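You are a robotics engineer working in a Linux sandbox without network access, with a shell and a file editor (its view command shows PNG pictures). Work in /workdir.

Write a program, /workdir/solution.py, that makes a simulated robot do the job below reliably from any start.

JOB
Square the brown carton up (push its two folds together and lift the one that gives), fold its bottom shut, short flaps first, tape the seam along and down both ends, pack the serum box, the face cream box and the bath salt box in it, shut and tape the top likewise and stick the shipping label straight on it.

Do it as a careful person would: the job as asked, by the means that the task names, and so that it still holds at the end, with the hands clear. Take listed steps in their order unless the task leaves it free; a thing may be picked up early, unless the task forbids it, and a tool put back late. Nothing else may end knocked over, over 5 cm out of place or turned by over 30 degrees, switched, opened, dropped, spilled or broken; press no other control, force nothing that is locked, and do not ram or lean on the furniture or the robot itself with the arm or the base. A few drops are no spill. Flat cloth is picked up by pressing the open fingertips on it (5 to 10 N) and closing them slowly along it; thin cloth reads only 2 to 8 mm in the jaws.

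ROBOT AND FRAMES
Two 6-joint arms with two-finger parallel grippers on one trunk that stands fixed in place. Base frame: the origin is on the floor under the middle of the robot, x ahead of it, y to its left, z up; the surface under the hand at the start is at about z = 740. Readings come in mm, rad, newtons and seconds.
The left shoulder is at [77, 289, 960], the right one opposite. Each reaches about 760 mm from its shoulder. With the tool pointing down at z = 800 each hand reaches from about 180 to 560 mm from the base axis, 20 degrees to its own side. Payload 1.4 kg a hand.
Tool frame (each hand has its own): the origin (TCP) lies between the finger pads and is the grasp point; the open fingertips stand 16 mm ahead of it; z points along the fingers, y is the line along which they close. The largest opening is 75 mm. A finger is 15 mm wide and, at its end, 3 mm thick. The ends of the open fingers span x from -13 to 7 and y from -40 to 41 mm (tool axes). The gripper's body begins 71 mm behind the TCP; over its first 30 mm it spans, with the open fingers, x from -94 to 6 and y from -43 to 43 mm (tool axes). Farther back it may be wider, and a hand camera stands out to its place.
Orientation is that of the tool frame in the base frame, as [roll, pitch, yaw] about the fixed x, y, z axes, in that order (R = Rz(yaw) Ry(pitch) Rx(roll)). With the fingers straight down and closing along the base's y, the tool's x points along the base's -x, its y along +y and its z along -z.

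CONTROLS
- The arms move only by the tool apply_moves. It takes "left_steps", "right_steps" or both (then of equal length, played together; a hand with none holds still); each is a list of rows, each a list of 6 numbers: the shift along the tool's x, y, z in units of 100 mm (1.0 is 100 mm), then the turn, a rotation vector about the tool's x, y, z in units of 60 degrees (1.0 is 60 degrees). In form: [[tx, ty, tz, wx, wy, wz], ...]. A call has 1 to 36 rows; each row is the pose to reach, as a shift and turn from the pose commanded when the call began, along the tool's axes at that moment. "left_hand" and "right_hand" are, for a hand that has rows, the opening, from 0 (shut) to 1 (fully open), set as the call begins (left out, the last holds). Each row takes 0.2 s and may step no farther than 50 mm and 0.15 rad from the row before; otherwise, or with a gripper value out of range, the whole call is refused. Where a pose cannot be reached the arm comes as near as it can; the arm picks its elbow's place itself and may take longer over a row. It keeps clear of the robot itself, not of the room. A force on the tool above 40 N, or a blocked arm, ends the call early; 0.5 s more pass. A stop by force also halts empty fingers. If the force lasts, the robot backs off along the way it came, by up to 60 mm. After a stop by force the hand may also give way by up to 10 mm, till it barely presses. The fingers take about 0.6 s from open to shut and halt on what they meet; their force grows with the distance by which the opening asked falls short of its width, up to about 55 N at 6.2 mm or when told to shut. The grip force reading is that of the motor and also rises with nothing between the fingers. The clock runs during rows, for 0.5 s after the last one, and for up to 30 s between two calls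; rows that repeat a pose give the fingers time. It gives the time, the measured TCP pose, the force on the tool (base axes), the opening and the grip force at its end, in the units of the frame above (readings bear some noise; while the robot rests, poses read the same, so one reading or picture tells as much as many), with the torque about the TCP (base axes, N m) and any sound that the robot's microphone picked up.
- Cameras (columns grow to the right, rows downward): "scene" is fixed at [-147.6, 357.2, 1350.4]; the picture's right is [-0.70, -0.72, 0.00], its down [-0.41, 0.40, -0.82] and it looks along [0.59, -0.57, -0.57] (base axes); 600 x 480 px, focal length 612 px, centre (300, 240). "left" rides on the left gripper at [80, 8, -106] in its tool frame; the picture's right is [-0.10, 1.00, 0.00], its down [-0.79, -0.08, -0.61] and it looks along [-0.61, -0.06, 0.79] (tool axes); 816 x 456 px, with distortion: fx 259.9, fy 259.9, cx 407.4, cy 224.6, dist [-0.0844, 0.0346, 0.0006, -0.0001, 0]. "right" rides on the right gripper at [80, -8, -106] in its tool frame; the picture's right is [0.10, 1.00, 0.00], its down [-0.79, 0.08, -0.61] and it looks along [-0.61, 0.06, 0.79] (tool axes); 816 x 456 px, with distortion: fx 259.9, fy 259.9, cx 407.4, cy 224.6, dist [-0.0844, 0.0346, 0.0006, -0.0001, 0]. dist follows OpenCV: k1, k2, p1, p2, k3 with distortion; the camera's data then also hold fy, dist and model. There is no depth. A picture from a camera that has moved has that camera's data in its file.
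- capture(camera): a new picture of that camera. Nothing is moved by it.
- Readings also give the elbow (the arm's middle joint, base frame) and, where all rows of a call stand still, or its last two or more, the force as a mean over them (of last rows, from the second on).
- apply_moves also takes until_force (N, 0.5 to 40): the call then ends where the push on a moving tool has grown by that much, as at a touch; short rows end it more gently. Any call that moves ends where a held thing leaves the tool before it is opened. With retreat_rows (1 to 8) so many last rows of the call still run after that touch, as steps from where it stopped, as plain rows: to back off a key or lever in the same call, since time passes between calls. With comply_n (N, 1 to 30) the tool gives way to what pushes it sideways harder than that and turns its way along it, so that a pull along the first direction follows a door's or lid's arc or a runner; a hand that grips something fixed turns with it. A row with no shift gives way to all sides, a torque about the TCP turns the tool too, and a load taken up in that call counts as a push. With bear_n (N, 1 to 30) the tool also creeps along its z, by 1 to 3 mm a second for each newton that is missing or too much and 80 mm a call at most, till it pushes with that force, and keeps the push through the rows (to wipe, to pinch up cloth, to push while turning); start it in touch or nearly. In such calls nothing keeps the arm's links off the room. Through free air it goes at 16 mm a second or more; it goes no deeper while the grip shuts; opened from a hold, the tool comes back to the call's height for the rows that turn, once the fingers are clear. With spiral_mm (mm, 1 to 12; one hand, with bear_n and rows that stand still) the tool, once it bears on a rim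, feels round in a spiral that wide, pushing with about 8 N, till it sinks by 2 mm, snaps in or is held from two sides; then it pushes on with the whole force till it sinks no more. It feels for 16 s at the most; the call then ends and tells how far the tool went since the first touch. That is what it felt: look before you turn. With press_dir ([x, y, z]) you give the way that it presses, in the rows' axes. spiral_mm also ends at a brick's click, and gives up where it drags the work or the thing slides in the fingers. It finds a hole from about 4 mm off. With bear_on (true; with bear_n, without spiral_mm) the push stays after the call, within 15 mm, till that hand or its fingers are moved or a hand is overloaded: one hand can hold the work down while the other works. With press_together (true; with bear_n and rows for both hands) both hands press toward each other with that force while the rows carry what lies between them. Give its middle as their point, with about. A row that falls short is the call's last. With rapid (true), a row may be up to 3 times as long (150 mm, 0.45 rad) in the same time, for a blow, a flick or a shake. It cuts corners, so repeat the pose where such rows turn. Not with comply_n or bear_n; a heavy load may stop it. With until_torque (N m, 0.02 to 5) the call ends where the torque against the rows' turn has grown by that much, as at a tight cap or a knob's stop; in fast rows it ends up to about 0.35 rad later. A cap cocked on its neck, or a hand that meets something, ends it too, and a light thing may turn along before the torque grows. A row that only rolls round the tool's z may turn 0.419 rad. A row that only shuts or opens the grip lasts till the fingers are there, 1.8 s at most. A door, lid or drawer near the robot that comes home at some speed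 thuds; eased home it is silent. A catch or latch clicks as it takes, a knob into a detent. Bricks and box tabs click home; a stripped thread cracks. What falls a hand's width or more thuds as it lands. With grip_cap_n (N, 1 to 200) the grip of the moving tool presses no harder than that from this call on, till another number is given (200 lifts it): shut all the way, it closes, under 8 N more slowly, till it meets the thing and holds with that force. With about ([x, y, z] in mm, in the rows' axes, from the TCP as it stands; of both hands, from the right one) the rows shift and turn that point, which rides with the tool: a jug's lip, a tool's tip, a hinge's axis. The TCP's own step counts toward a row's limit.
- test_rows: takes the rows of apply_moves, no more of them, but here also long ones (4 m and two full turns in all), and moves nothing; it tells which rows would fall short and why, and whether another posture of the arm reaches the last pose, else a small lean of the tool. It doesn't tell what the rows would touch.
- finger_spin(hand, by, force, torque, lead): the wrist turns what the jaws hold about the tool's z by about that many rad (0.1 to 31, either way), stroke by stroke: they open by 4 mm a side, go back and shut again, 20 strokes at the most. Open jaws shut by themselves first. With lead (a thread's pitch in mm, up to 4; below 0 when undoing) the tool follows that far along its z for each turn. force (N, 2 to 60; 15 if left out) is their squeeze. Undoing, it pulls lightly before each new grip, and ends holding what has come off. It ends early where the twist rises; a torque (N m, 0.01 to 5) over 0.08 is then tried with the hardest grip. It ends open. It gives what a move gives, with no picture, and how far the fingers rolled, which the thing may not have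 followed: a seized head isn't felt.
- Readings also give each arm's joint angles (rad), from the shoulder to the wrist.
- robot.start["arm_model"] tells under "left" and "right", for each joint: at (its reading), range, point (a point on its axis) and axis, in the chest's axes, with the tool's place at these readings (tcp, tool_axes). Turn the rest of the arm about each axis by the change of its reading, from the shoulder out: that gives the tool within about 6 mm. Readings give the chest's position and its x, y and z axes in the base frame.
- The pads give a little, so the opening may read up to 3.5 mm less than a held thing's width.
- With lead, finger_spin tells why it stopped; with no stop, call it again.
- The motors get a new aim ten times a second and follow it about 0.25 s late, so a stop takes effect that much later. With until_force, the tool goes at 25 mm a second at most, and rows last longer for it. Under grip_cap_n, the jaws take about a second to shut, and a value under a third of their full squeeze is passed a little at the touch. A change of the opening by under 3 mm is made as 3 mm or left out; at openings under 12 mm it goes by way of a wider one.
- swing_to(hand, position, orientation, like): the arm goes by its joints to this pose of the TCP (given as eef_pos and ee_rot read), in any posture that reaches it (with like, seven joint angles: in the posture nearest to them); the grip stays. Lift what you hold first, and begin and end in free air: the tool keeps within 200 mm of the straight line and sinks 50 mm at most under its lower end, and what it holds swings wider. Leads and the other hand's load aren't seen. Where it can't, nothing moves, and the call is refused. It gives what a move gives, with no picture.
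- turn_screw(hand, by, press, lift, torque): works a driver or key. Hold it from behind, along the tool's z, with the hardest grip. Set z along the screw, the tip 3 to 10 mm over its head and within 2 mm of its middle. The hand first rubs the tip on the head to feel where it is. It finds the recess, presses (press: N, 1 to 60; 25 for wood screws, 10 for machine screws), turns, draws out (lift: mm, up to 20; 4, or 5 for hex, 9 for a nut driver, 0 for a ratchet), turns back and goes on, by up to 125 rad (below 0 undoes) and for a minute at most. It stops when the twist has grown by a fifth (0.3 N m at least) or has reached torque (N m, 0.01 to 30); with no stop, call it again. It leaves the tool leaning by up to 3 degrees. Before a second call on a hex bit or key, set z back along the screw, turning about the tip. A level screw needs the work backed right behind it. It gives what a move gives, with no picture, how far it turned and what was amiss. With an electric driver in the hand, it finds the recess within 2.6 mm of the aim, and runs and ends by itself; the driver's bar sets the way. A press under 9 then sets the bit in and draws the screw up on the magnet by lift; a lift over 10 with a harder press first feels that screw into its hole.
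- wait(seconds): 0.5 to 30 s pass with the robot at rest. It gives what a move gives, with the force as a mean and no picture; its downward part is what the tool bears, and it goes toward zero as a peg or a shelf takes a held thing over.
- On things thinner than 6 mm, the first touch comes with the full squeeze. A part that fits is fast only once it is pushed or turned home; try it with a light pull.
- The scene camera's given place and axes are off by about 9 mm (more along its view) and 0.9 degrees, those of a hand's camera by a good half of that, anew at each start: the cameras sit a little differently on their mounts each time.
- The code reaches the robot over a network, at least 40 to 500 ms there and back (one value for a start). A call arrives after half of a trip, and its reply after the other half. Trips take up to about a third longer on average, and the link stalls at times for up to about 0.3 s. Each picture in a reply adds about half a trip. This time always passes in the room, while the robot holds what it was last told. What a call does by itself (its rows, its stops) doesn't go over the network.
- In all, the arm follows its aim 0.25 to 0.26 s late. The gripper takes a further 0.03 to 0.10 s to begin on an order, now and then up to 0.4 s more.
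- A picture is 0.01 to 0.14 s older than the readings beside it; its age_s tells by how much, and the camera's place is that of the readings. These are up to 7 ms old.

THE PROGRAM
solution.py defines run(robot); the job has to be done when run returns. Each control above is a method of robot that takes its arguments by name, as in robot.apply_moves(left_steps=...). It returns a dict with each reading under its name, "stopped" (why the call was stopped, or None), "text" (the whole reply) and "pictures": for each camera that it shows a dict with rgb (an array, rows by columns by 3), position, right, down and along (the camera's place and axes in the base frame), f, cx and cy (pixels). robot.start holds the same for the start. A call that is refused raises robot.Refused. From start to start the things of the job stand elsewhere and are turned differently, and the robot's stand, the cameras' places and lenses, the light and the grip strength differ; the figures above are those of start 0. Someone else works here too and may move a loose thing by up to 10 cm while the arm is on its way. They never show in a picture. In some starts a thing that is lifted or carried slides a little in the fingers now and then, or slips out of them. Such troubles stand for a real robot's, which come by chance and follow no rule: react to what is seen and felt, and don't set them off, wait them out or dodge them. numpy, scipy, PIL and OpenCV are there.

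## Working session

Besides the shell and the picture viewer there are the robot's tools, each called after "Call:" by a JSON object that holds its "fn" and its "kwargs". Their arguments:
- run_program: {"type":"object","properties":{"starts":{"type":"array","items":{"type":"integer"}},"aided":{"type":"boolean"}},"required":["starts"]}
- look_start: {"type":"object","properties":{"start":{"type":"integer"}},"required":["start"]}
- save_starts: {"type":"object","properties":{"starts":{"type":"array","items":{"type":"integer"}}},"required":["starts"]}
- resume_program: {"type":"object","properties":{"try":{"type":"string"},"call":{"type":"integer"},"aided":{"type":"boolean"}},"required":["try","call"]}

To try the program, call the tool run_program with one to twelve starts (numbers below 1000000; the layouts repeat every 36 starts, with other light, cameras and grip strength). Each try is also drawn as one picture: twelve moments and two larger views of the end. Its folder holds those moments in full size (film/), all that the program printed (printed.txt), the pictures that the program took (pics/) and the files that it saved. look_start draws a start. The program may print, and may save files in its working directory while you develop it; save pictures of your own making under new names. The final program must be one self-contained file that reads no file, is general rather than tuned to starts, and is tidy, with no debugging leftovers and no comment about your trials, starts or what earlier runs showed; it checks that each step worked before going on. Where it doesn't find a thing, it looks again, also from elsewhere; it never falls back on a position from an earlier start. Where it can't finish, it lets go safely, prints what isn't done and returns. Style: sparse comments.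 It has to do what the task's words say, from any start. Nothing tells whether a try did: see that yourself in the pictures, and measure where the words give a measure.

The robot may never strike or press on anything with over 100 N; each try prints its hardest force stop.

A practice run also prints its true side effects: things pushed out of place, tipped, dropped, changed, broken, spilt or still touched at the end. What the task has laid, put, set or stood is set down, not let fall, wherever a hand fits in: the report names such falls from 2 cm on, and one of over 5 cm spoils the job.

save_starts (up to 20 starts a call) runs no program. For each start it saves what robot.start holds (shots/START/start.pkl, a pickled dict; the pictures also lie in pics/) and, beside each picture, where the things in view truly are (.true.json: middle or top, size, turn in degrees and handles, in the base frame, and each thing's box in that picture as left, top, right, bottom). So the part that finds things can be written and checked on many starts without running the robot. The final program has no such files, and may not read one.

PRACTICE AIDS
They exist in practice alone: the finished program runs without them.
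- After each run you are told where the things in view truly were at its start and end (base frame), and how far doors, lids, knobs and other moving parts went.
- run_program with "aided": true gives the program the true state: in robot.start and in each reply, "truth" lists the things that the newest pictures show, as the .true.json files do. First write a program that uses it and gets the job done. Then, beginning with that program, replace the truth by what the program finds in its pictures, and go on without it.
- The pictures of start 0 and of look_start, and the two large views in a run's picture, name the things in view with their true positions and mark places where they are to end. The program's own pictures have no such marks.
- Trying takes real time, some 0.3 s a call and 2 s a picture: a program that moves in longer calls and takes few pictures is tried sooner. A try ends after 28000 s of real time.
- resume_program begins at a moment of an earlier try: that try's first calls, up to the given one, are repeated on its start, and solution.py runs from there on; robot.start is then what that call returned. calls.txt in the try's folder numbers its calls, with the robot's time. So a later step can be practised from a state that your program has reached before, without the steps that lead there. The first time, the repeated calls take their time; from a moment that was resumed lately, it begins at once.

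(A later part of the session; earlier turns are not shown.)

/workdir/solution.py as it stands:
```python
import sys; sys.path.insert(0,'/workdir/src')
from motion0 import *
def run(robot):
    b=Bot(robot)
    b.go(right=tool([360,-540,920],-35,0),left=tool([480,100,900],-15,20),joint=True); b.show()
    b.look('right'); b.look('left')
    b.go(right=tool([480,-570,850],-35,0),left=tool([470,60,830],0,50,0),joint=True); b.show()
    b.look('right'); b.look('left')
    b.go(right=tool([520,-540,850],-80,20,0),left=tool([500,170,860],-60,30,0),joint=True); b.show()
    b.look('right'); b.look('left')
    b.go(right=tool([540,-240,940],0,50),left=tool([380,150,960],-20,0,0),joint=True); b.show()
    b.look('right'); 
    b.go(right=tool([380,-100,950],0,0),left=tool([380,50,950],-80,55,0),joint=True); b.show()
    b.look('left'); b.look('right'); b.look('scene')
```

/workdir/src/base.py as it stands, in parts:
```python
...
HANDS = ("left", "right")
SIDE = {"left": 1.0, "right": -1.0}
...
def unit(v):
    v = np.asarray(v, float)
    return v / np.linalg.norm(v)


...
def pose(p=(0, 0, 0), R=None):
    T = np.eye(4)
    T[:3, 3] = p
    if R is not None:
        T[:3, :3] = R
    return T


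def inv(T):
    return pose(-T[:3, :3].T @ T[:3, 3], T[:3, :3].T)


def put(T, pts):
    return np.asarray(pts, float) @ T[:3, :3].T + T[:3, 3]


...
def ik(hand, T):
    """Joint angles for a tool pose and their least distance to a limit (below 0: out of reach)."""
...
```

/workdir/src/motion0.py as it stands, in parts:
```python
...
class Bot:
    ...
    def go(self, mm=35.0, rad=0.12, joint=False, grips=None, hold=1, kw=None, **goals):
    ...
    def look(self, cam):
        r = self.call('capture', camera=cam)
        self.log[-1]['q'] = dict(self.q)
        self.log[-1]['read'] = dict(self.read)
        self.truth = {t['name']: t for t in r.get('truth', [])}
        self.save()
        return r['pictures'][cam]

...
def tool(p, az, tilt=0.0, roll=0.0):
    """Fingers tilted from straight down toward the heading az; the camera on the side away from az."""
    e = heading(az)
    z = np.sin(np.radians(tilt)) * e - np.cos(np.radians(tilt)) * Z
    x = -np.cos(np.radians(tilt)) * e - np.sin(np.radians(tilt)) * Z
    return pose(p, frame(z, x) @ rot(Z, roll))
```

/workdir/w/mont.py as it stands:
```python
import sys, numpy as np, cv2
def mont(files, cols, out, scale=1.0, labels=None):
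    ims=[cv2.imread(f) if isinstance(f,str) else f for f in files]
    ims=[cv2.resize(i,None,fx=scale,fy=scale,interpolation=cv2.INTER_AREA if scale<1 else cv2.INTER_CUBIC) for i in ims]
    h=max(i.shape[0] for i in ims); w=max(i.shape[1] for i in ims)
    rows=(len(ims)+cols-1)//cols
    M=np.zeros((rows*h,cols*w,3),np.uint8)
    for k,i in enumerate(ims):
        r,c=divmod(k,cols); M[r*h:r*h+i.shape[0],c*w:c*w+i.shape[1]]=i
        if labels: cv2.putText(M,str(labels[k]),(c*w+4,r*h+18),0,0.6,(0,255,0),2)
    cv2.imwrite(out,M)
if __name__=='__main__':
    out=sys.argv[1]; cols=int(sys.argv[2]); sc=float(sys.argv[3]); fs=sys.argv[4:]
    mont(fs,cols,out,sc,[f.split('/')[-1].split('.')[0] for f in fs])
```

View /workdir/w/a.png

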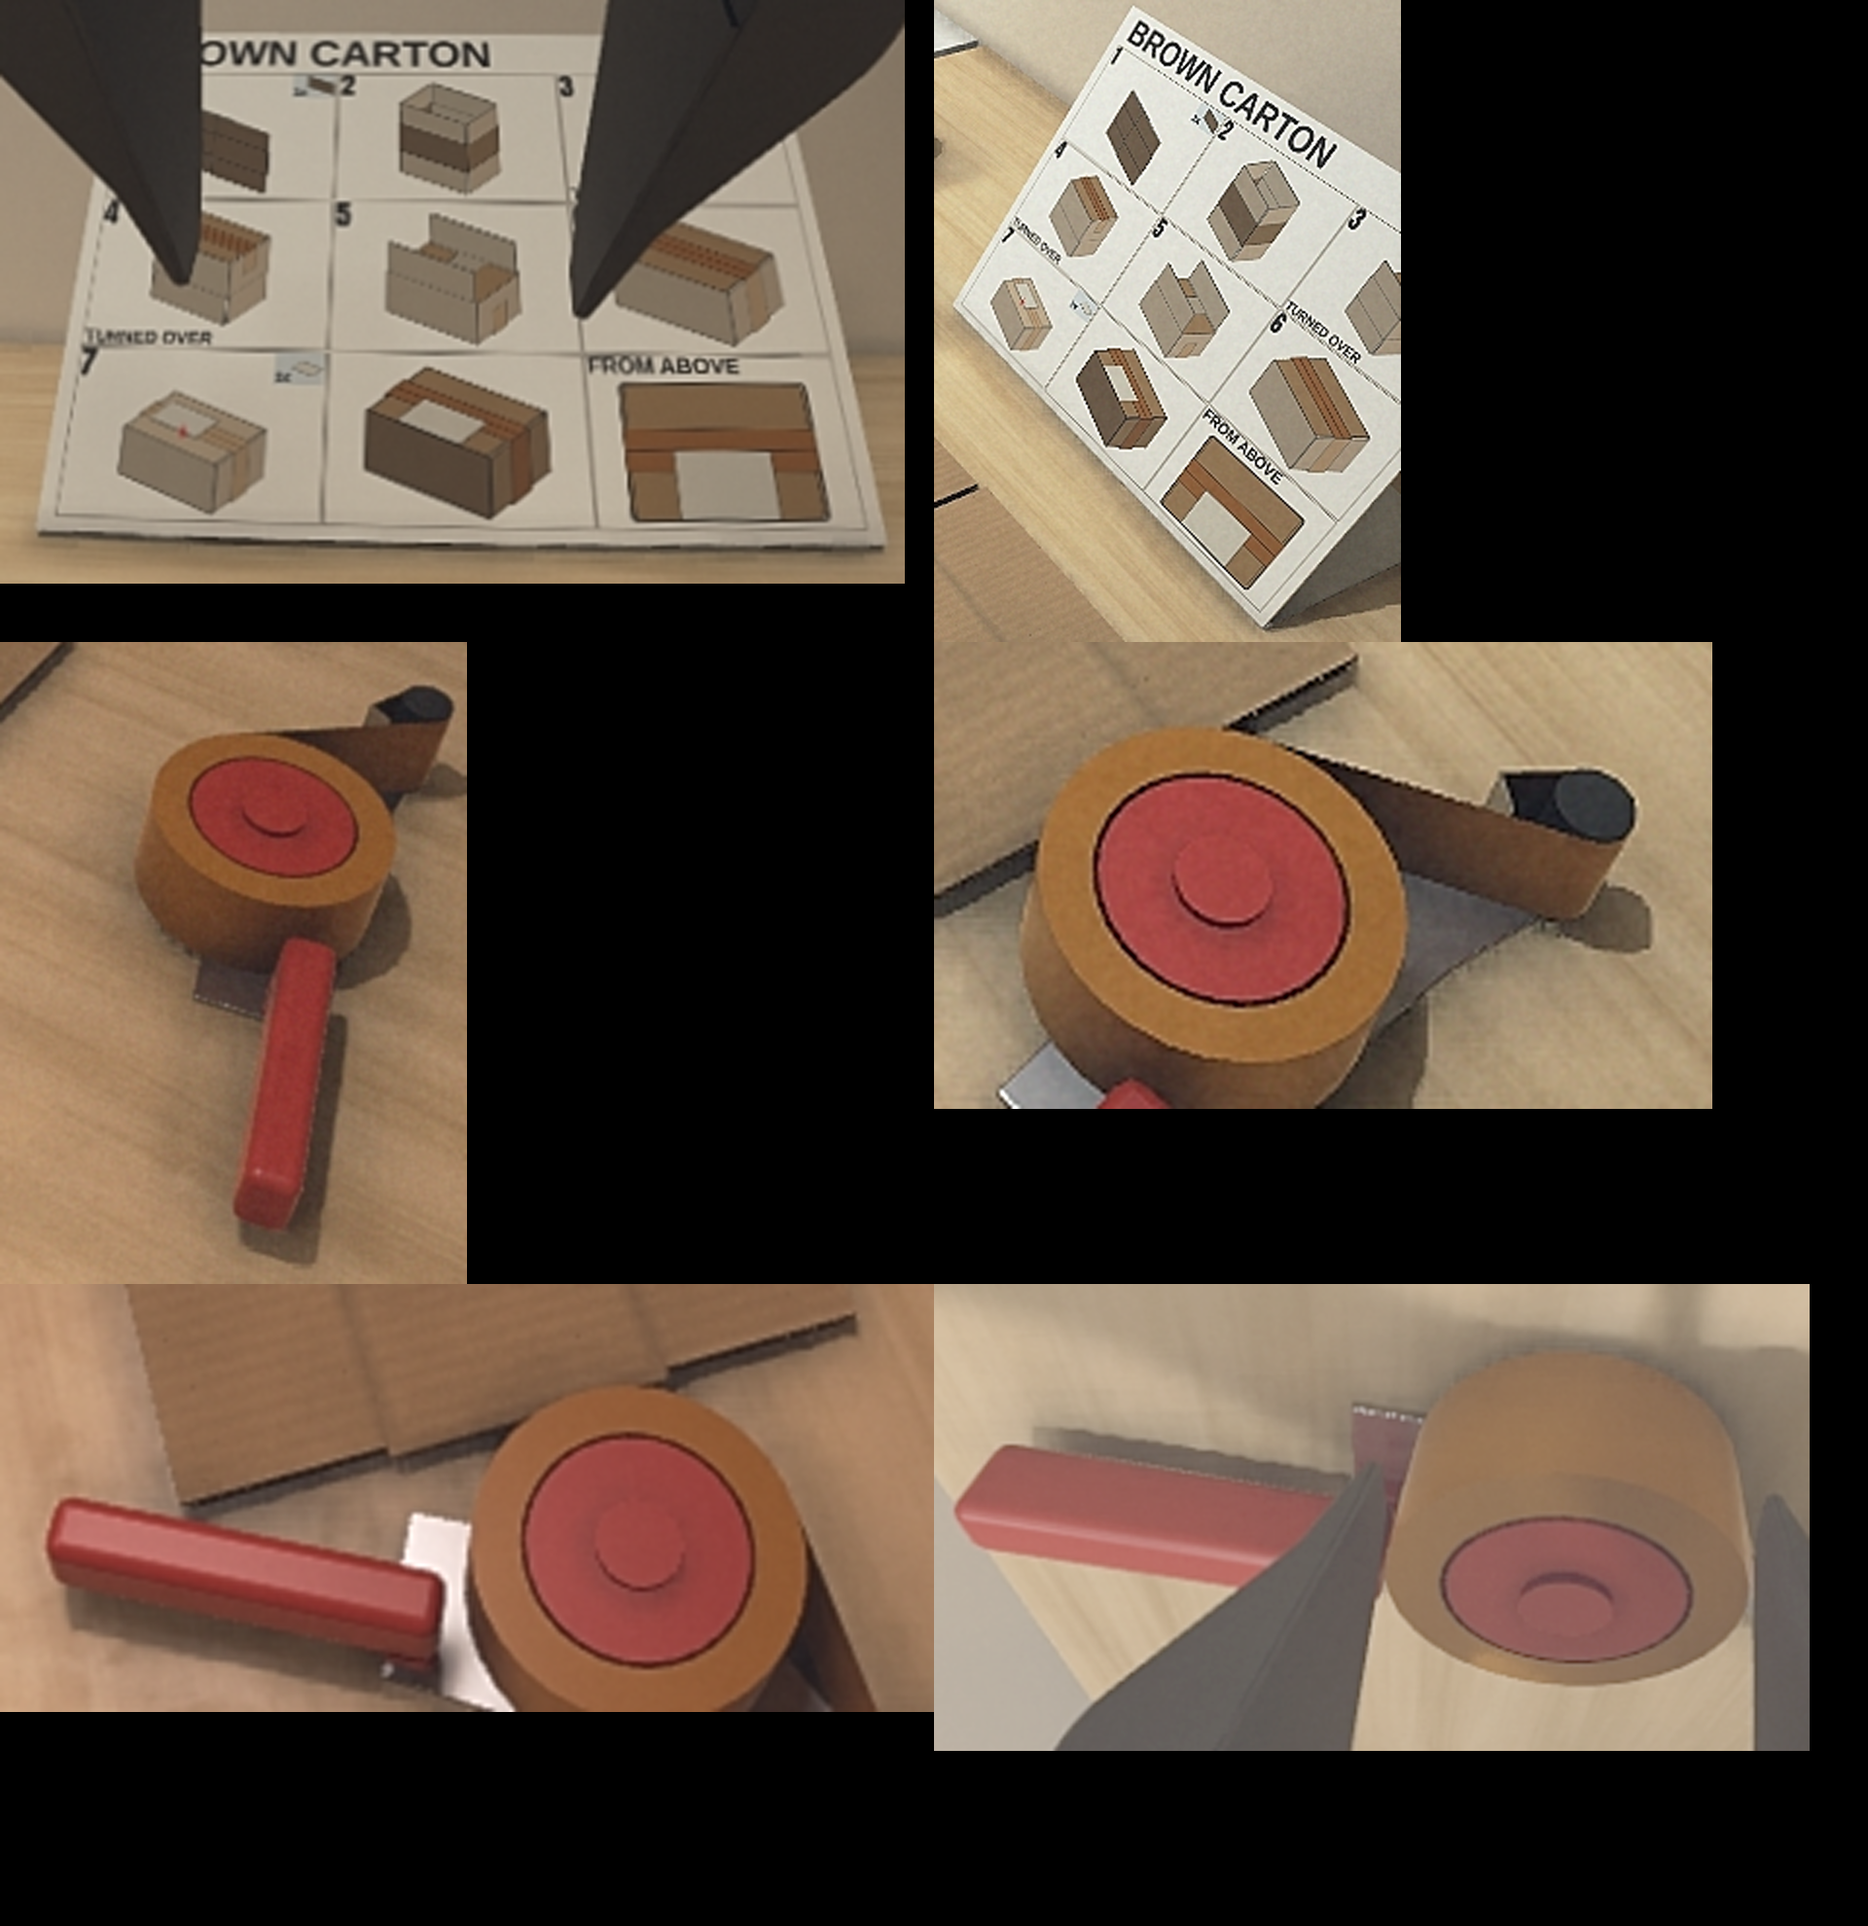

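```bash
cd /workdir; cat > w/exp_cal.py <<'E'
import sys; sys.path.insert(0,'/workdir/src')
from motion0 import *
def plan(hand,n,seed,box):
    rng=np.random.default_rng(seed); out=[]
    while len(out)<n:
        p=rng.uniform(box[0],box[1])
        root=np.array([60,300*SIDE[hand]])
        az0=np.degrees(np.arctan2(p[1]-root[1],p[0]-root[0]))
        T=tool(p,az0+rng.uniform(-70,70),rng.uniform(-15,60),rng.uniform(-70,70))
        q,room=ik(hand,T)
        if room<0.08: continue
        c=put(T,[80,0,-106]); along=T[:3,:3]@np.array([-0.61,0,0.79])
        if along[2]>-0.45 or c[2]<860: continue
        hit=c+along*(740-c[2])/along[2]
        if np.linalg.norm(hit[:2]-box[2])>200: continue
        if min(put(T,[[-94,43,-71],[-94,-43,-71],[0,55,-71],[0,-55,-71]])[:,2])<880: continue
        out.append(T)
    # greedy order
    res=[]; q=np.array([0,.2,1.6,1.3,1.57,0])
    while out:
        k=np.argmin([np.abs(ik(hand,T)[0]-q).sum() for T in out]); res.append(out.pop(k)); q=ik(hand,res[-1])[0]
    return res
def run(robot):
    b=Bot(robot)
    b.go(left=tool([280,480,960],20,0),joint=True)
    for T in plan('right',22,1,([280,-380,880],[500,0,1000],[470,-120])):
        b.go(right=T,joint=True,hold=3); b.look('right')
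    # gun close-ups
    g=np.array([435,-466,0.])
    for T in [tool(g+[60,0,900],0,-10),tool(g+[-20,0,940],0,-15),tool(g+[130,0,850],-10,10),tool(g+[130,0,850],-80,25),tool(g+[130,10,850],50,35)]:
        if ik('right',T)[1]<0: print('skip'); continue
        b.go(right=T,joint=True,hold=3); b.look('right')
    b.go(right=tool([280,-480,960],-20,0),joint=True)
    for T in plan('left',22,2,([280,-100,880],[480,250,1000],[450,-20])):
        b.go(left=T,joint=True,hold=3); b.look('left')
if __name__=='__main__':
    for T in plan('right',22,1,([280,-380,880],[500,0,1000],[470,-120])): print(np.round(T[:3,3]),np.round(ik('right',T)[0],2))
    g=np.array([435,-466,0.])
    for T in [tool(g+[60,0,900],0,-10),tool(g+[-20,0,940],0,-15),tool(g+[130,0,850],-10,10),tool(g+[130,0,850],-80,25),tool(g+[130,10,850],50,35)]: print(ik('right',T)[1])
E
python3 w/exp_cal.py; cp w/exp_cal.py solution.py
```

```text
[ 337. -231.  944.] [0.2  0.13 1.81 1.12 1.64 0.59]
[ 340. -161.  977.] [0.35 0.11 1.72 1.22 1.62 1.25]
[ 418. -116.  943.] [0.41 0.3  1.64 0.97 1.67 1.46]
[ 454. -123.  931.] [0.31 0.64 1.18 1.34 1.53 1.65]
[353. -80. 916.] [ 0.65  0.64  1.24  1.34  1.56 -0.11]
[313. -69. 962.] [0.74 0.46 1.33 1.36 1.58 0.04]
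[360. -91. 883.] [0.61 0.37 1.76 0.79 1.6  0.08]
[ 341. -171.  947.] [0.4  0.04 1.91 0.9  1.56 0.16]
[ 315. -212.  933.] [ 0.27 -0.03  2.03  0.92  1.48  0.05]
[ 321. -231.  908.] [0.1  0.07 2.06 0.88 1.36 0.18]
[ 306. -243.  891.] [ 0.33  0.04  2.14  0.89  1.56 -0.71]
[ 394. -331.  943.] [-0.01  0.02  1.97  0.76  1.56 -0.74]
[ 323. -199.  926.] [ 0.5   0.07  1.97  1.04  1.56 -1.12]
[ 314. -186.  897.] [ 0.55  0.03  2.12  0.9   1.53 -1.29]
[ 298. -261.  911.] [ 0.28 -0.25  2.32  0.89  1.47 -1.49]
[ 343. -343.  969.] [-0.09 -0.38  2.27  0.75  1.42 -1.41]
[ 303. -230.  896.] [ 0.42 -0.37  2.53  0.5   1.57 -0.9 ]
[ 432. -190.  889.] [ 0.37  0.59  1.42  1.11  1.57 -0.79]
[ 430. -213.  930.] [ 0.25  0.46  1.44  1.12  1.5  -0.45]
[ 374. -120.  899.] [ 0.57  0.74  1.18  1.44  1.5  -0.71]
[ 445. -212.  905.] [ 0.4   0.69  1.24  1.37  1.74 -1.28]
[ 332. -367.  972.] [-0.1  -0.03  1.88  1.27  1.54 -1.79]
-0.4019514835381358
-0.28693745110077984
-0.18209935099726068
0.1108769681504657
0.22377545249533795
```

```bash
cd /workdir; python3 - <<'E'
s=open('w/exp_cal.py').read()
s=s.replace("""        if along[2]>-0.45 or c[2]<860: continue
        hit=c+along*(740-c[2])/along[2]
        if np.linalg.norm(hit[:2]-box[2])>200: continue
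""","""        if c[2]<860: continue
        v=T[:3,:3].T@unit(np.r_[box[2],740]-c)
        a=v@[-0.61,0,0.79]; d=v@[-0.79,0,-0.61]
        if a<=0 or d/a>0.1 or d/a<-0.6 or abs(v[1]/a)>0.9: continue
""").replace("rng.uniform(-15,60),rng.uniform(-70,70)","rng.uniform(-5,75),rng.uniform(-120,120)")
s=s.replace("[tool(g+[60,0,900],0,-10),tool(g+[-20,0,940],0,-15),tool(g+[130,0,850],-10,10),tool(g+[130,0,850],-80,25),tool(g+[130,10,850],50,35)]","[tool(g+[30,20,920],-20,0),tool(g+[110,20,900],-20,12),tool(g+[170,0,860],-20,25),tool(g+[130,-20,850],-80,25),tool(g+[130,10,850],50,35),tool(g+[130,0,880],-20,22,-100),tool(g+[120,-30,880],-20,22,100)]")
open('w/exp_cal.py','w').write(s)
E
python3 w/exp_cal.py; cp w/exp_cal.py solution.py
```

```text
[ 360. -358.  957.] [-0.11  0.27  1.61  1.26  1.58 -0.57]
[ 444. -332.  977.] [-0.1   0.52  1.17  1.35  1.45 -0.29]
[ 492. -227.  915.] [0.13 0.84 0.88 1.36 1.5  0.1 ]
[353. -80. 916.] [ 0.68  0.45  1.51  1.08  1.59 -0.26]
[313. -69. 962.] [0.62 0.3  1.55 1.16 1.44 0.45]
[360. -91. 883.] [0.63 0.2  2.01 0.5  1.64 0.04]
[ 341. -171.  947.] [ 0.38 -0.15  2.13  0.65  1.55  0.27]
[ 315. -212.  933.] [ 0.16 -0.2   2.22  0.72  1.37  0.28]
[ 323. -287.  939.] [-0.   -0.39  2.36  0.59  1.51  0.08]
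[ 321. -231.  908.] [-0.11 -0.02  2.25  0.74  1.15  0.82]
[494. -86. 975.] [0.21 0.47 1.49 0.64 1.02 1.02]
[ 416. -285.  928.] [-0.23  0.24  1.87  0.82  0.78 -0.91]
[ 462. -356.  891.] [-0.42  0.34  1.98  0.59  0.62 -1.97]
[ 432. -190.  889.] [ 0.41  0.33  1.82  0.78  1.6  -1.39]
[ 374. -120.  899.] [ 0.63  0.46  1.58  1.16  1.55 -1.36]
[ 327. -137.  977.] [ 0.62  0.17  1.64  1.27  1.46 -1.13]
[ 445. -212.  905.] [ 0.36  0.51  1.49  1.18  1.62 -1.68]
[ 323. -199.  926.] [ 0.5  -0.22  2.27  0.83  1.53 -1.82]
[ 306. -243.  891.] [ 0.36 -0.2   2.37  0.69  1.54 -1.09]
[ 471. -140.  977.] [ 0.57  0.26  1.7   0.59  1.92 -0.79]
[ 484. -144.  894.] [ 0.58  0.66  1.41  0.83  2.09 -0.6 ]
[ 340. -377.  957.] [-0.51 -0.65  2.73  0.14  0.9  -1.35]
0.07289800328380736
-0.015037897601678197
0.05411555135427079
0.06765414067346626
0.22377545249533795
0.4336471017272616
0.42976754117857396
```

Call:
{"fn": "run_program", "kwargs": {"starts": [19], "aided": true}}

```text
start 19: the program ran to its end; ended at 177 s after 102 calls; force stops 0; side effects: none; picture: runs/006_start19/film.png
truly, at the start (base frame, mm): brown carton middle [385.0, -148.0, 742.0], turned -75.0 degrees; serum box middle [257.0, 189.0, 759.0], turned 96.0 degrees; brown carton inside top [342.0, -159.0, 818.0], turned -75.0 degrees; face cream box middle [382.0, 232.0, 760.0], turned -85.0 degrees; bath salt box middle [360.0, 64.0, 756.0], turned 33.0 degrees; shipping label middle [539.0, 130.0, 815.0], turned -88.0 degrees; brown carton left bottom flap middle [294.0, -136.0, 748.0], turned to 0.0 degrees (shut 90.0, open 0.0); brown carton front bottom flap middle [299.0, -171.0, 742.0], turned to 0.0 degrees (shut 90.0, open 0.0); brown carton left wall middle [375.0, -114.0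, 748.0], turned to 2.0 degrees (shut 90.0, open 0.0); brown carton left top flap middle [457.0, -91.0, 748.0], turned to 0.0 degrees (shut 90.0, open 0.0); brown carton back bottom flap middle [339.0, -316.0, 751.0], turned to 0.0 degrees (shut 90.0, open 0.0); brown carton front top flap middle [470.0, -124.0, 742.0], turned to 0.0 degrees (shut 90.0, open 0.0); brown carton back wall middle [424.0, -292.0, 751.0], turned to 178.0 degrees (shut 90.0, open 0.0); brown carton right bottom flap middle [352.0, -348.0, 744.0], turned to -0.0 degrees (shut 90.0, open 0.0); brown carton back top flap middle [510.0, -269.0, 751.0], turned to 0.0 degrees (shut 90.0, open 0.0); red tape gun middle [435.0, -466.0, 769.0], turned 4.0 degrees
truly, at the end (base frame, mm): brown carton middle [385.0, -148.0, 742.0], turned -75.0 degrees; serum box middle [257.0, 189.0, 759.0], turned 96.0 degrees; brown carton inside top [342.0, -159.0, 818.0], turned -75.0 degrees; face cream box middle [382.0, 232.0, 760.0], turned -85.0 degrees; bath salt box middle [360.0, 64.0, 756.0], turned 33.0 degrees; shipping label middle [539.0, 130.0, 815.0], turned -88.0 degrees; red tape gun middle [435.0, -466.0, 769.0], turned 4.0 degrees; brown carton back bottom flap middle [339.0, -316.0, 751.0], turned to 0.0 degrees (shut 90.0, open 0.0); label feeder middle [565.0, 131.0, 777.0], turned -88.0 degrees; brown carton back wall middle [424.0, -292.0, 751.0], turned to 178.0 degrees (shut 90.0, open 0.0); pink pyjama shorts middle [621.0, 384.0, 781.0], its own corners (two of the hem, then the upper outer ends) [[577.0, 399.0, 745.0], [585.0, 288.0, 746.0], [698.0, 284.0, 745.0], [720.0, 413.0, 747.0]], the middle of its top edge [649.0, 318.0, 745.0], 17% lying open; washing basket middle [625.0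, 364.0, 780.0], turned -90.0 degrees; brown carton back top flap middle [510.0, -269.0, 751.0], turned to 0.0 degrees (shut 90.0, open 0.0); brown carton front bottom flap middle [299.0, -171.0, 742.0], turned to 0.0 degrees (shut 90.0, open 0.0); brown carton left top flap middle [457.0, -91.0, 748.0], turned to 0.0 degrees (shut 90.0, open 0.0); brown carton left wall middle [375.0, -114.0, 748.0], turned to 2.0 degrees (shut 90.0, open 0.0)
truly, parts that move: brown carton left bottom flap turns from 90 (shut) to 0 (open) degrees: 0 at the start, 0 to 0 on the way, 0 at the end; brown carton front bottom flap turns from 90 (shut) to 0 (open) degrees: 0 at the start, 0 to 0 on the way, 0 at the end; brown carton left wall turns from 90 (shut) to 0 (open) degrees: 2 at the start, 2 to 2 on the way, 2 at the end; brown carton left top flap turns from 90 (shut) to 0 (open) degrees: 0 at the start, 0 to 0 on the way, 0 at the end; brown carton back bottom flap turns from 90 (shut) to 0 (open) degrees: 0 at the start, 0 to 0 on the way, 0 at the end; brown carton front top flap turns from 90 (shut) to 0 (open) degrees: 0 at the start, 0 to 0 on the way, 0 at the end; brown carton back wall turns from 90 (shut) to 0 (open) degrees: 178 at the start, 178 to 178 on the way, 178 at the end; brown carton right bottom flap turns from 90 (shut) to 0 (open) degrees: -0 at the start, -0 to -0 on the way, -0 at the end
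skip
```

```bash
cd /workdir; d=$(ls -d runs/* | tail -1); echo $d; python3 w/mont.py w/a.png 2 1.0 $(ls $d/pics/*right.png | tail -6)
```

```text
runs/006_start19
```

View /workdir/w/a.png

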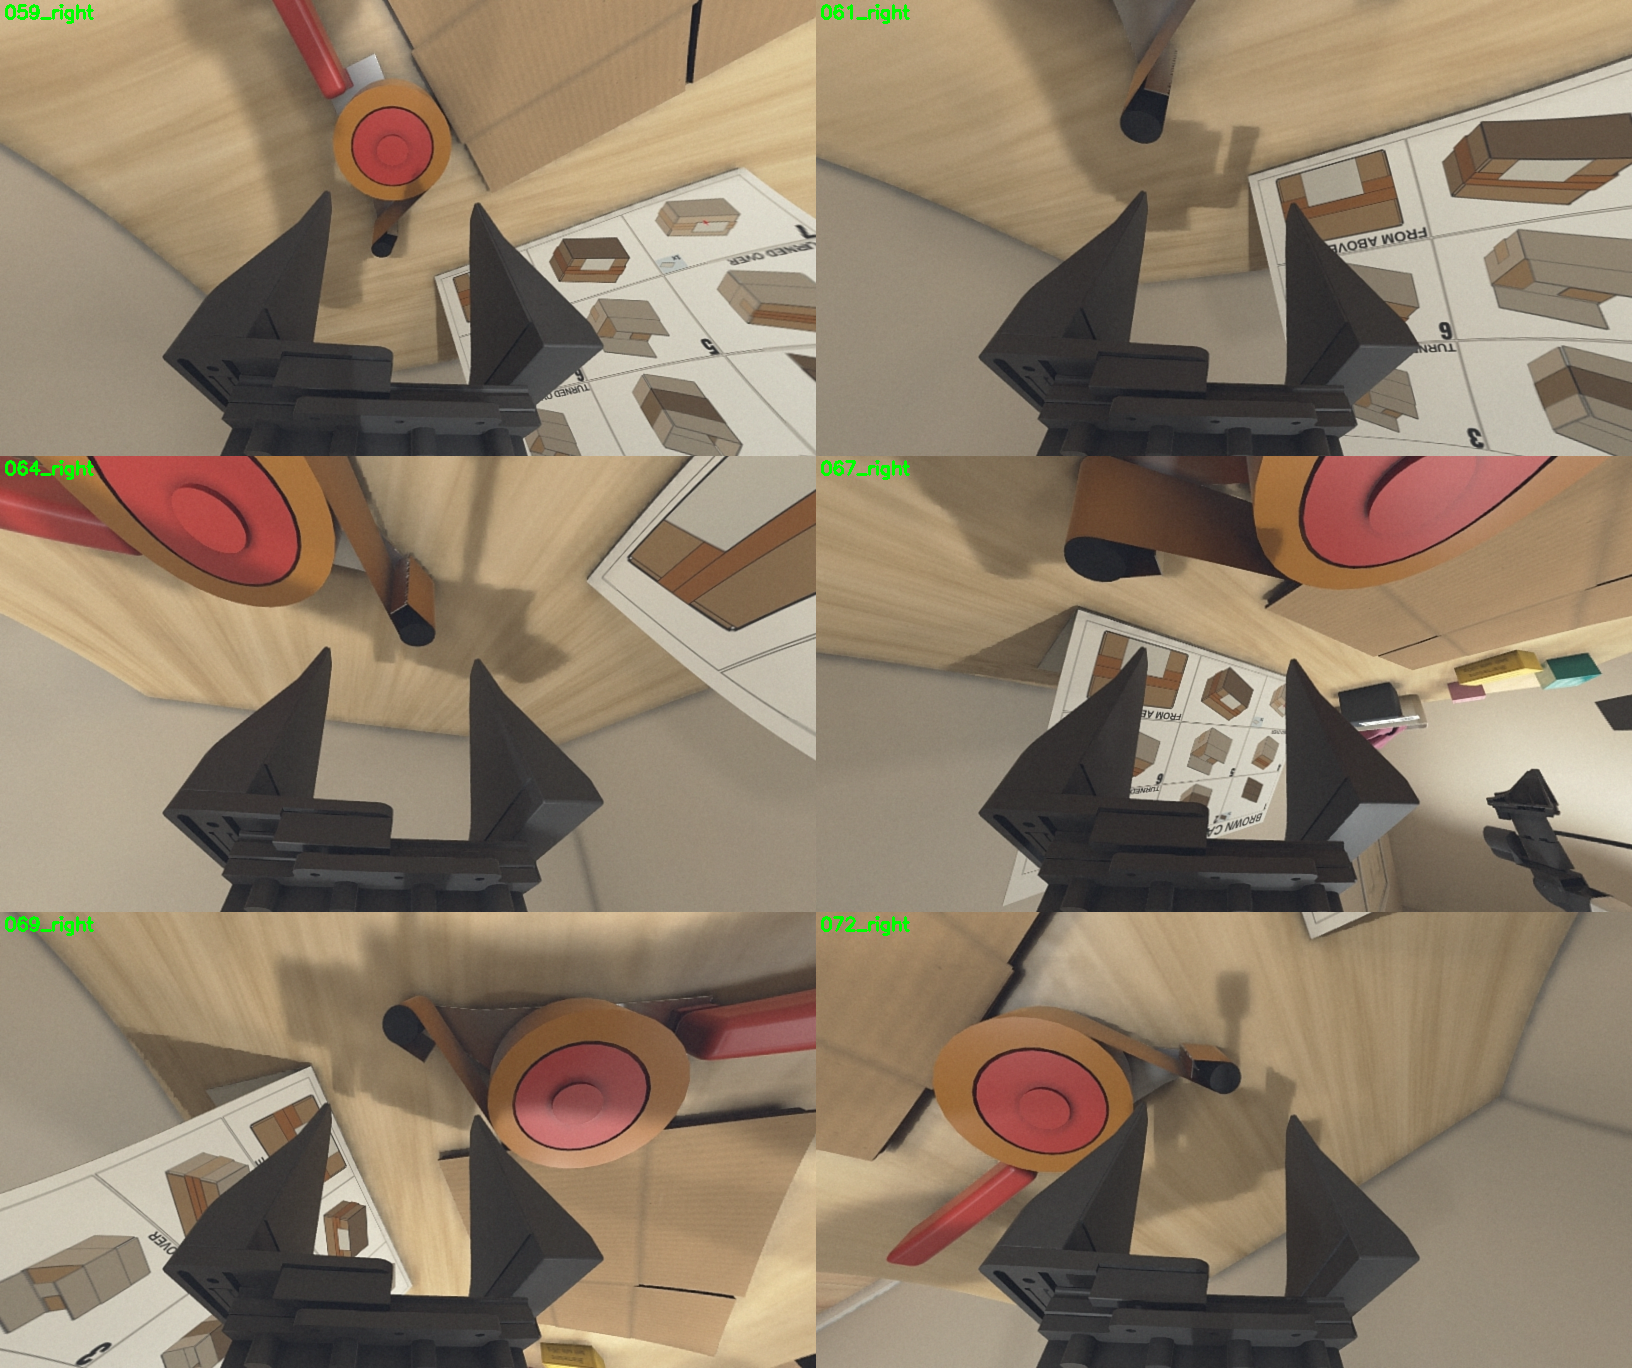

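```bash
cd /workdir; cat > w/mount.py <<'E'
import sys; sys.path.insert(0,'/workdir/src')
from base import *
import pickle
np.set_printoptions(precision=3,suppress=True,linewidth=170)
for s in [0,1,2,3,4,5,19,31]:
    d=pickle.load(open(f'/workdir/shots/{s}/start.pkl','rb'))
    for h in HANDS:
        T=pose(d[h+'_eef_pos'],Rotation.from_euler('xyz',d[h+'_ee_rot']).as_matrix())
        p=d['pictures'][h]; C=pose(p['position'],np.column_stack([p['right'],p['down'],p['along']]))
        M=inv(T)@C
        print(s,h,M[:3,3].round(1),M[:3,0],M[:3,2],p['f'],p['cx'],p['cy'],p['dist'][:2])
E
python3 w/mount.py; stat -c '%y %n' runs/006_start19/pics/*.png | awk '{print $2,$4}' | sed -n '1p;4p;5p;6p;7p;30p;53p'; stat -c '%y %n' runs/006_start19/film.png runs/006_start19/state1.pkl runs/006_start19/state2.pkl runs/006_start19/state3.pkl runs/006_start19/state4.pkl runs/006_start19/state5.pkl runs/006_start19/state6.pkl runs/006_start19/state7.pkl runs/006_start19/state102.pkl runs/006_start19/solution.py; head -8 runs/006_start19/calls.txt
```

```text
0 left [  80.1    7.7 -105.4] [-0.097  0.995 -0.002] [-0.61  -0.058  0.79 ] 259.9 407.4 224.6 [-0.084  0.035]
0 right [  79.1   -9.2 -105.8] [ 0.097  0.995 -0.001] [-0.609  0.061  0.791] 259.9 407.4 224.6 [-0.084  0.035]
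1 left [  79.7    8.3 -105.7] [-0.099  0.995  0.   ] [-0.61  -0.061  0.79 ] 259.9 407.4 224.6 [-0.084  0.035]
1 right [  79.6   -8.8 -106.2] [0.095 0.995 0.   ] [-0.611  0.058  0.79 ] 259.9 407.4 224.6 [-0.084  0.035]
2 left [  79.5    7.5 -106. ] [-0.097  0.995  0.001] [-0.608 -0.06   0.792] 259.9 407.4 224.6 [-0.084  0.035]
2 right [  78.5   -7.2 -106.3] [0.098 0.995 0.   ] [-0.608  0.059  0.791] 259.9 407.4 224.6 [-0.084  0.035]
3 left [  80.1    7.5 -105.7] [-0.097  0.995  0.001] [-0.608 -0.06   0.792] 259.9 407.4 224.6 [-0.084  0.035]
3 right [  78.4   -7.9 -106.1] [0.099 0.995 0.   ] [-0.609  0.06   0.791] 259.9 407.4 224.6 [-0.084  0.035]
4 left [  79.5    6.9 -105.8] [-0.099  0.995  0.001] [-0.609 -0.061  0.791] 259.9 407.4 224.6 [-0.084  0.035]
4 right [  78.7   -7.1 -106.1] [ 0.097  0.995 -0.   ] [-0.608  0.06   0.791] 259.9 407.4 224.6 [-0.084  0.035]
5 left [  79.6    7.4 -106.1] [-0.098  0.995 -0.002] [-0.609 -0.058  0.791] 259.9 407.4 224.6 [-0.084  0.035]
5 right [  78.5   -7.6 -106.5] [ 0.098  0.995 -0.001] [-0.61   0.061  0.79 ] 259.9 407.4 224.6 [-0.084  0.035]
19 left [  78.8    7.6 -106.1] [-0.099  0.995 -0.   ] [-0.61  -0.061  0.791] 259.9 407.4 224.6 [-0.084  0.035]
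19 right [  80.3   -7.2 -106. ] [ 0.097  0.995 -0.   ] [-0.609  0.059  0.791] 259.9 407.4 224.6 [-0.084  0.035]
31 left [  79.3    8.1 -106.1] [-0.096  0.995 -0.   ] [-0.609 -0.058  0.791] 259.9 407.4 224.6 [-0.084  0.035]
31 right [  80.6   -7.6 -106.3] [0.098 0.995 0.   ] [-0.61  0.06  0.79] 259.9 407.4 224.6 [-0.084  0.035]
00:00:00.000000000 runs/006_start19/pics/000_left.png
00:00:00.000000000 runs/006_start19/pics/003_right.png
00:00:00.000000000 runs/006_start19/pics/006_right.png
00:00:00.000000000 runs/006_start19/pics/008_right.png
00:00:00.000000000 runs/006_start19/pics/011_right.png
00:00:00.000000000 runs/006_start19/pics/069_right.png
00:00:00.000000000 runs/006_start19/pics/126_left.png
1970-01-01 00:00:00.000000000 +0000 runs/006_start19/film.png
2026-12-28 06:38:00.328986605 +0000 runs/006_start19/state1.pkl
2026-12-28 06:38:09.714396811 +0000 runs/006_start19/state2.pkl
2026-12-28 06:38:12.298117024 +0000 runs/006_start19/state3.pkl
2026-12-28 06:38:19.519272032 +0000 runs/006_start19/state4.pkl
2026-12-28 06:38:22.760816448 +0000 runs/006_start19/state5.pkl
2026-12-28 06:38:31.300606931 +0000 runs/006_start19/state6.pkl
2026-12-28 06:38:34.027409243 +0000 runs/006_start19/state7.pkl
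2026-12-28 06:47:11.955952679 +0000 runs/006_start19/state102.pkl
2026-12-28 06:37:54.290721210 +0000 runs/006_start19/solution.py
1 1.5 s apply_moves
2 4.2 s apply_moves
3 4.6 s capture
4 6.8 s apply_moves
5 7.1 s capture
6 9.5 s apply_moves
7 9.8 s capture
8 12.8 s apply_moves
```

```bash
cd /workdir; cat > src/cam0.py <<'E'
from base import *
FOCAL, CX, CY = 259.9, 407.4, 224.6
DIST = np.array([-0.0844, 0.0346, 0.0006, -0.0001, 0.0])
K = np.array([[FOCAL, 0, CX], [0, FOCAL, CY], [0, 0, 1.0]])

def mount(hand):
    s = SIDE[hand]
    z = unit([-0.6092, -0.0597 * s, 0.7908]); x = unit([-0.0975 * s, 0.9952, 0.0])
    x = unit(x - z * (x @ z))
    return pose([79.5, 7.7 * s, -106.0], np.column_stack([x, np.cross(z, x), z]))

def cam_pose(p):
    R = np.column_stack([p['right'], p['down'], p['along']])
    u, _, v = np.linalg.svd(R)
    return pose(p['position'], u @ v)

def distort(n):
    x, y = n[..., 0], n[..., 1]
    r2 = np.minimum(x * x + y * y, 9.0)
    k = 1 + DIST[0] * r2 + DIST[1] * r2 * r2
    return np.stack([(x * k + 2 * DIST[2] * x * y + DIST[3] * (r2 + 2 * x * x)) * FOCAL + CX, (y * k + DIST[2] * (r2 + 2 * y * y) + 2 * DIST[3] * x * y) * FOCAL + CY], -1)

def project(C, P):
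    v = (np.asarray(P, float) - C[:3, 3]) @ C[:3, :3]
    z = np.maximum(v[..., 2:], 1e-3)
    return distort(v[..., :2] / z)

def undist(uv):
    uv = np.asarray(uv, float).reshape(-1, 1, 2)
    return cv2.undistortPointsIter(uv, K, DIST, None, None, (3, 30, 1e-7)).reshape(-1, 2)

def rays(C, uv):
    n = undist(uv)
    return np.c_[n, np.ones(len(n))] @ C[:3, :3].T

def on_plane(C, uv, z):
    d = rays(C, uv)
    return C[:3, 3] + d * ((z - C[2, 3]) / d[:, 2:])

def ortho(img, C, z, x0, x1, y0, y1, res=1.0):
    """Top view: up is +x, left is +y."""
    xs, ys = np.arange(x1, x0, -res), np.arange(y1, y0, -res)
    P = np.stack([*np.meshgrid(xs, ys, indexing='ij'), np.full((len(xs), len(ys)), z)], -1)
    uv = project(C, P).astype(np.float32)
    return cv2.remap(img, uv[..., 0], uv[..., 1], cv2.INTER_CUBIC)
E
cat > w/sfm.py <<'E'
import sys; sys.path.insert(0,'/workdir/src')
from cam0 import *
import pickle
from scipy.optimize import least_squares
from scipy.sparse import lil_matrix
log=pickle.load(open(sys.argv[1]+'/log.pkl','rb'))
V=[]
for e in log:
    if e['name']=='capture' and e['kw']['camera']!='scene':
        h=e['kw']['camera'];p=e['r']['pictures'][h]
        V.append(dict(h=h,img=p['rgb'],C=cam_pose(p),q=e['q'][h],T=e['read'][h],n=e['n']))
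sift=cv2.SIFT_create(contrastThreshold=0.012,edgeThreshold=12)
for h in HANDS:
    st=np.array([v['img'] for v in V if v['h']==h])
    m=(np.percentile(st.max(-1),90,axis=0)<105).astype(np.uint8)
    m=cv2.dilate(cv2.morphologyEx(m,cv2.MORPH_CLOSE,np.ones((9,9))),np.ones((15,15)))
    cv2.imwrite(f'/workdir/w/mask_{h}.png',m*255)
    for v in V:
        if v['h']!=h: continue
        g=cv2.cvtColor(v['img'],cv2.COLOR_RGB2GRAY)
        kp,de=sift.detectAndCompute(g,(1-m)*255)
        v['uv']=np.array([k.pt for k in kp]); de=np.sqrt(de/de.sum(1,keepdims=True)); v['de']=de; v['n2']=undist(v['uv'])
print([len(v['uv']) for v in V])
bf=cv2.BFMatcher()
pairs=[]
for i in range(len(V)):
    for j in range(i):
        a,b=V[i],V[j]
        m=[x for x,y in bf.knnMatch(a['de'],b['de'],k=2) if x.distance<0.75*y.distance]
        if len(m)<15: continue
        ia=np.array([x.queryIdx for x in m]);ib=np.array([x.trainIdx for x in m])
        E,inl=cv2.findEssentialMat(a['n2'][ia],b['n2'][ib],np.eye(3),cv2.RANSAC,0.999,1.0/260)
        if inl is None or inl.sum()<15: continue
        inl=inl.ravel()>0
        pairs.append((i,j,ia[inl],ib[inl]))
print(len(pairs),np.bincount([p[0] for p in pairs]+[p[1] for p in pairs],[len(p[2]) for p in pairs]*2).astype(int))
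pickle.dump((V,pairs),open('/workdir/w/sfm.pkl','wb'))
E
time python3 w/sfm.py runs/006_start19
```

```text
[1459, 1263, 1152, 1473, 1718, 1652, 1515, 1422, 1325, 1704, 689, 1640, 1412, 1076, 1379, 1360, 1420, 1271, 1316, 1492, 1529, 1292, 1260, 1049, 818, 1243, 1207, 607, 1191, 925, 1466, 1555, 1060, 1348, 1297, 1187, 1268, 1005, 1123, 1157, 1019, 1127, 1195, 927, 1233, 1039, 1519, 1147, 1224, 970]
514 [ 747  791  387  430  357  633 1035 1279  973 1107  616  613  859  264
  187  154  108  166  507 1139  682 1243  500  258    0  338    0    0
  846  663 1327  723  179 1138 1519 1190  536  639  551 1066 1787 1105
 1328 1204 1834 1394  609 1862  941  222]
real	1m49.317s
user	2m12.964s
sys	0m1.540s
```

```bash
cd /workdir; cat > w/edges0.py <<'E'
import sys; sys.path.insert(0,'/workdir/src')
from cam0 import *
import pickle
def box_segs(c,size,yaw,cam):
    T=pose(c,rot(Z,yaw)); h=np.array(size)/2; cl=put(inv(T),cam); S=[]
    for a in range(3):
        b,d=(a+1)%3,(a+2)%3
        for sb in(-1,1):
            for sd in(-1,1):
                if sb*cl[b]>h[b] or sd*cl[d]>h[d]:
                    p=np.zeros(3);p[b]=sb*h[b];p[d]=sd*h[d];q=p.copy();p[a]=-h[a];q[a]=h[a]
                    if p[2]<0 and q[2]<0: continue
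                    S.append(put(T,[p,q]))
    return S
def flat_segs(c,yaw):
    T=pose([c[0],c[1],740],rot(Z,yaw)); S=[]
    zl=lambda u:4.5+ (u+110)/150*6.5
    for s in(-1,1):
        S+= [[[44,s*126,12.5],[256,s*126,12.5]],[[-106,s*122,zl(-106)],[36,s*122,zl(36)]],[[43,s*55,12.5],[43,s*124,12.5]],[[37,s*55,11],[37,s*120,11]],
            [[257,s*55,12.5],[257,s*124,12.5]],[[-107,s*55,4.5],[-107,s*120,4.5]]]
    S+=[[[260,-50,12.5],[260,50,12.5]],[[-110,-50,4.5],[-110,50,4.5]]]
    return [put(T,s) for s in S]
def draw(img,C,S,col=(0,255,0),sc=1):
    for s in S:
        P=np.linspace(s[0],s[1],12)
        v=(P-C[:3,3])@C[:3,2]
        uv=project(C,P[v>20])
        if len(uv)>1 and np.abs(uv).max()<5000: cv2.polylines(img,[np.round(((uv+.5)*sc-.5)*16).astype(np.int32)],False,col,1,cv2.LINE_AA,4)
if __name__=='__main__':
    V,pairs=pickle.load(open('/workdir/w/sfm.pkl','rb'))
    from mont import mont
    ims=[]
    for v in [V[i] for i in(0,5,10,12,30,40)]:
        im=v['img'][...,::-1].copy(); C=v['C']
        S=flat_segs([385,-148],-75)+box_segs([257,189,759],[110,38,38],96,C[:3,3])+box_segs([382,232,760.5],[56,56,41],-85,C[:3,3])+box_segs([360,64,756],[85,50,32],33,C[:3,3])
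        draw(im,C,S); ims.append(im)
    mont(ims,2,'/workdir/w/a.png')
E
python3 w/edges0.py
```

```text
(no output)
```

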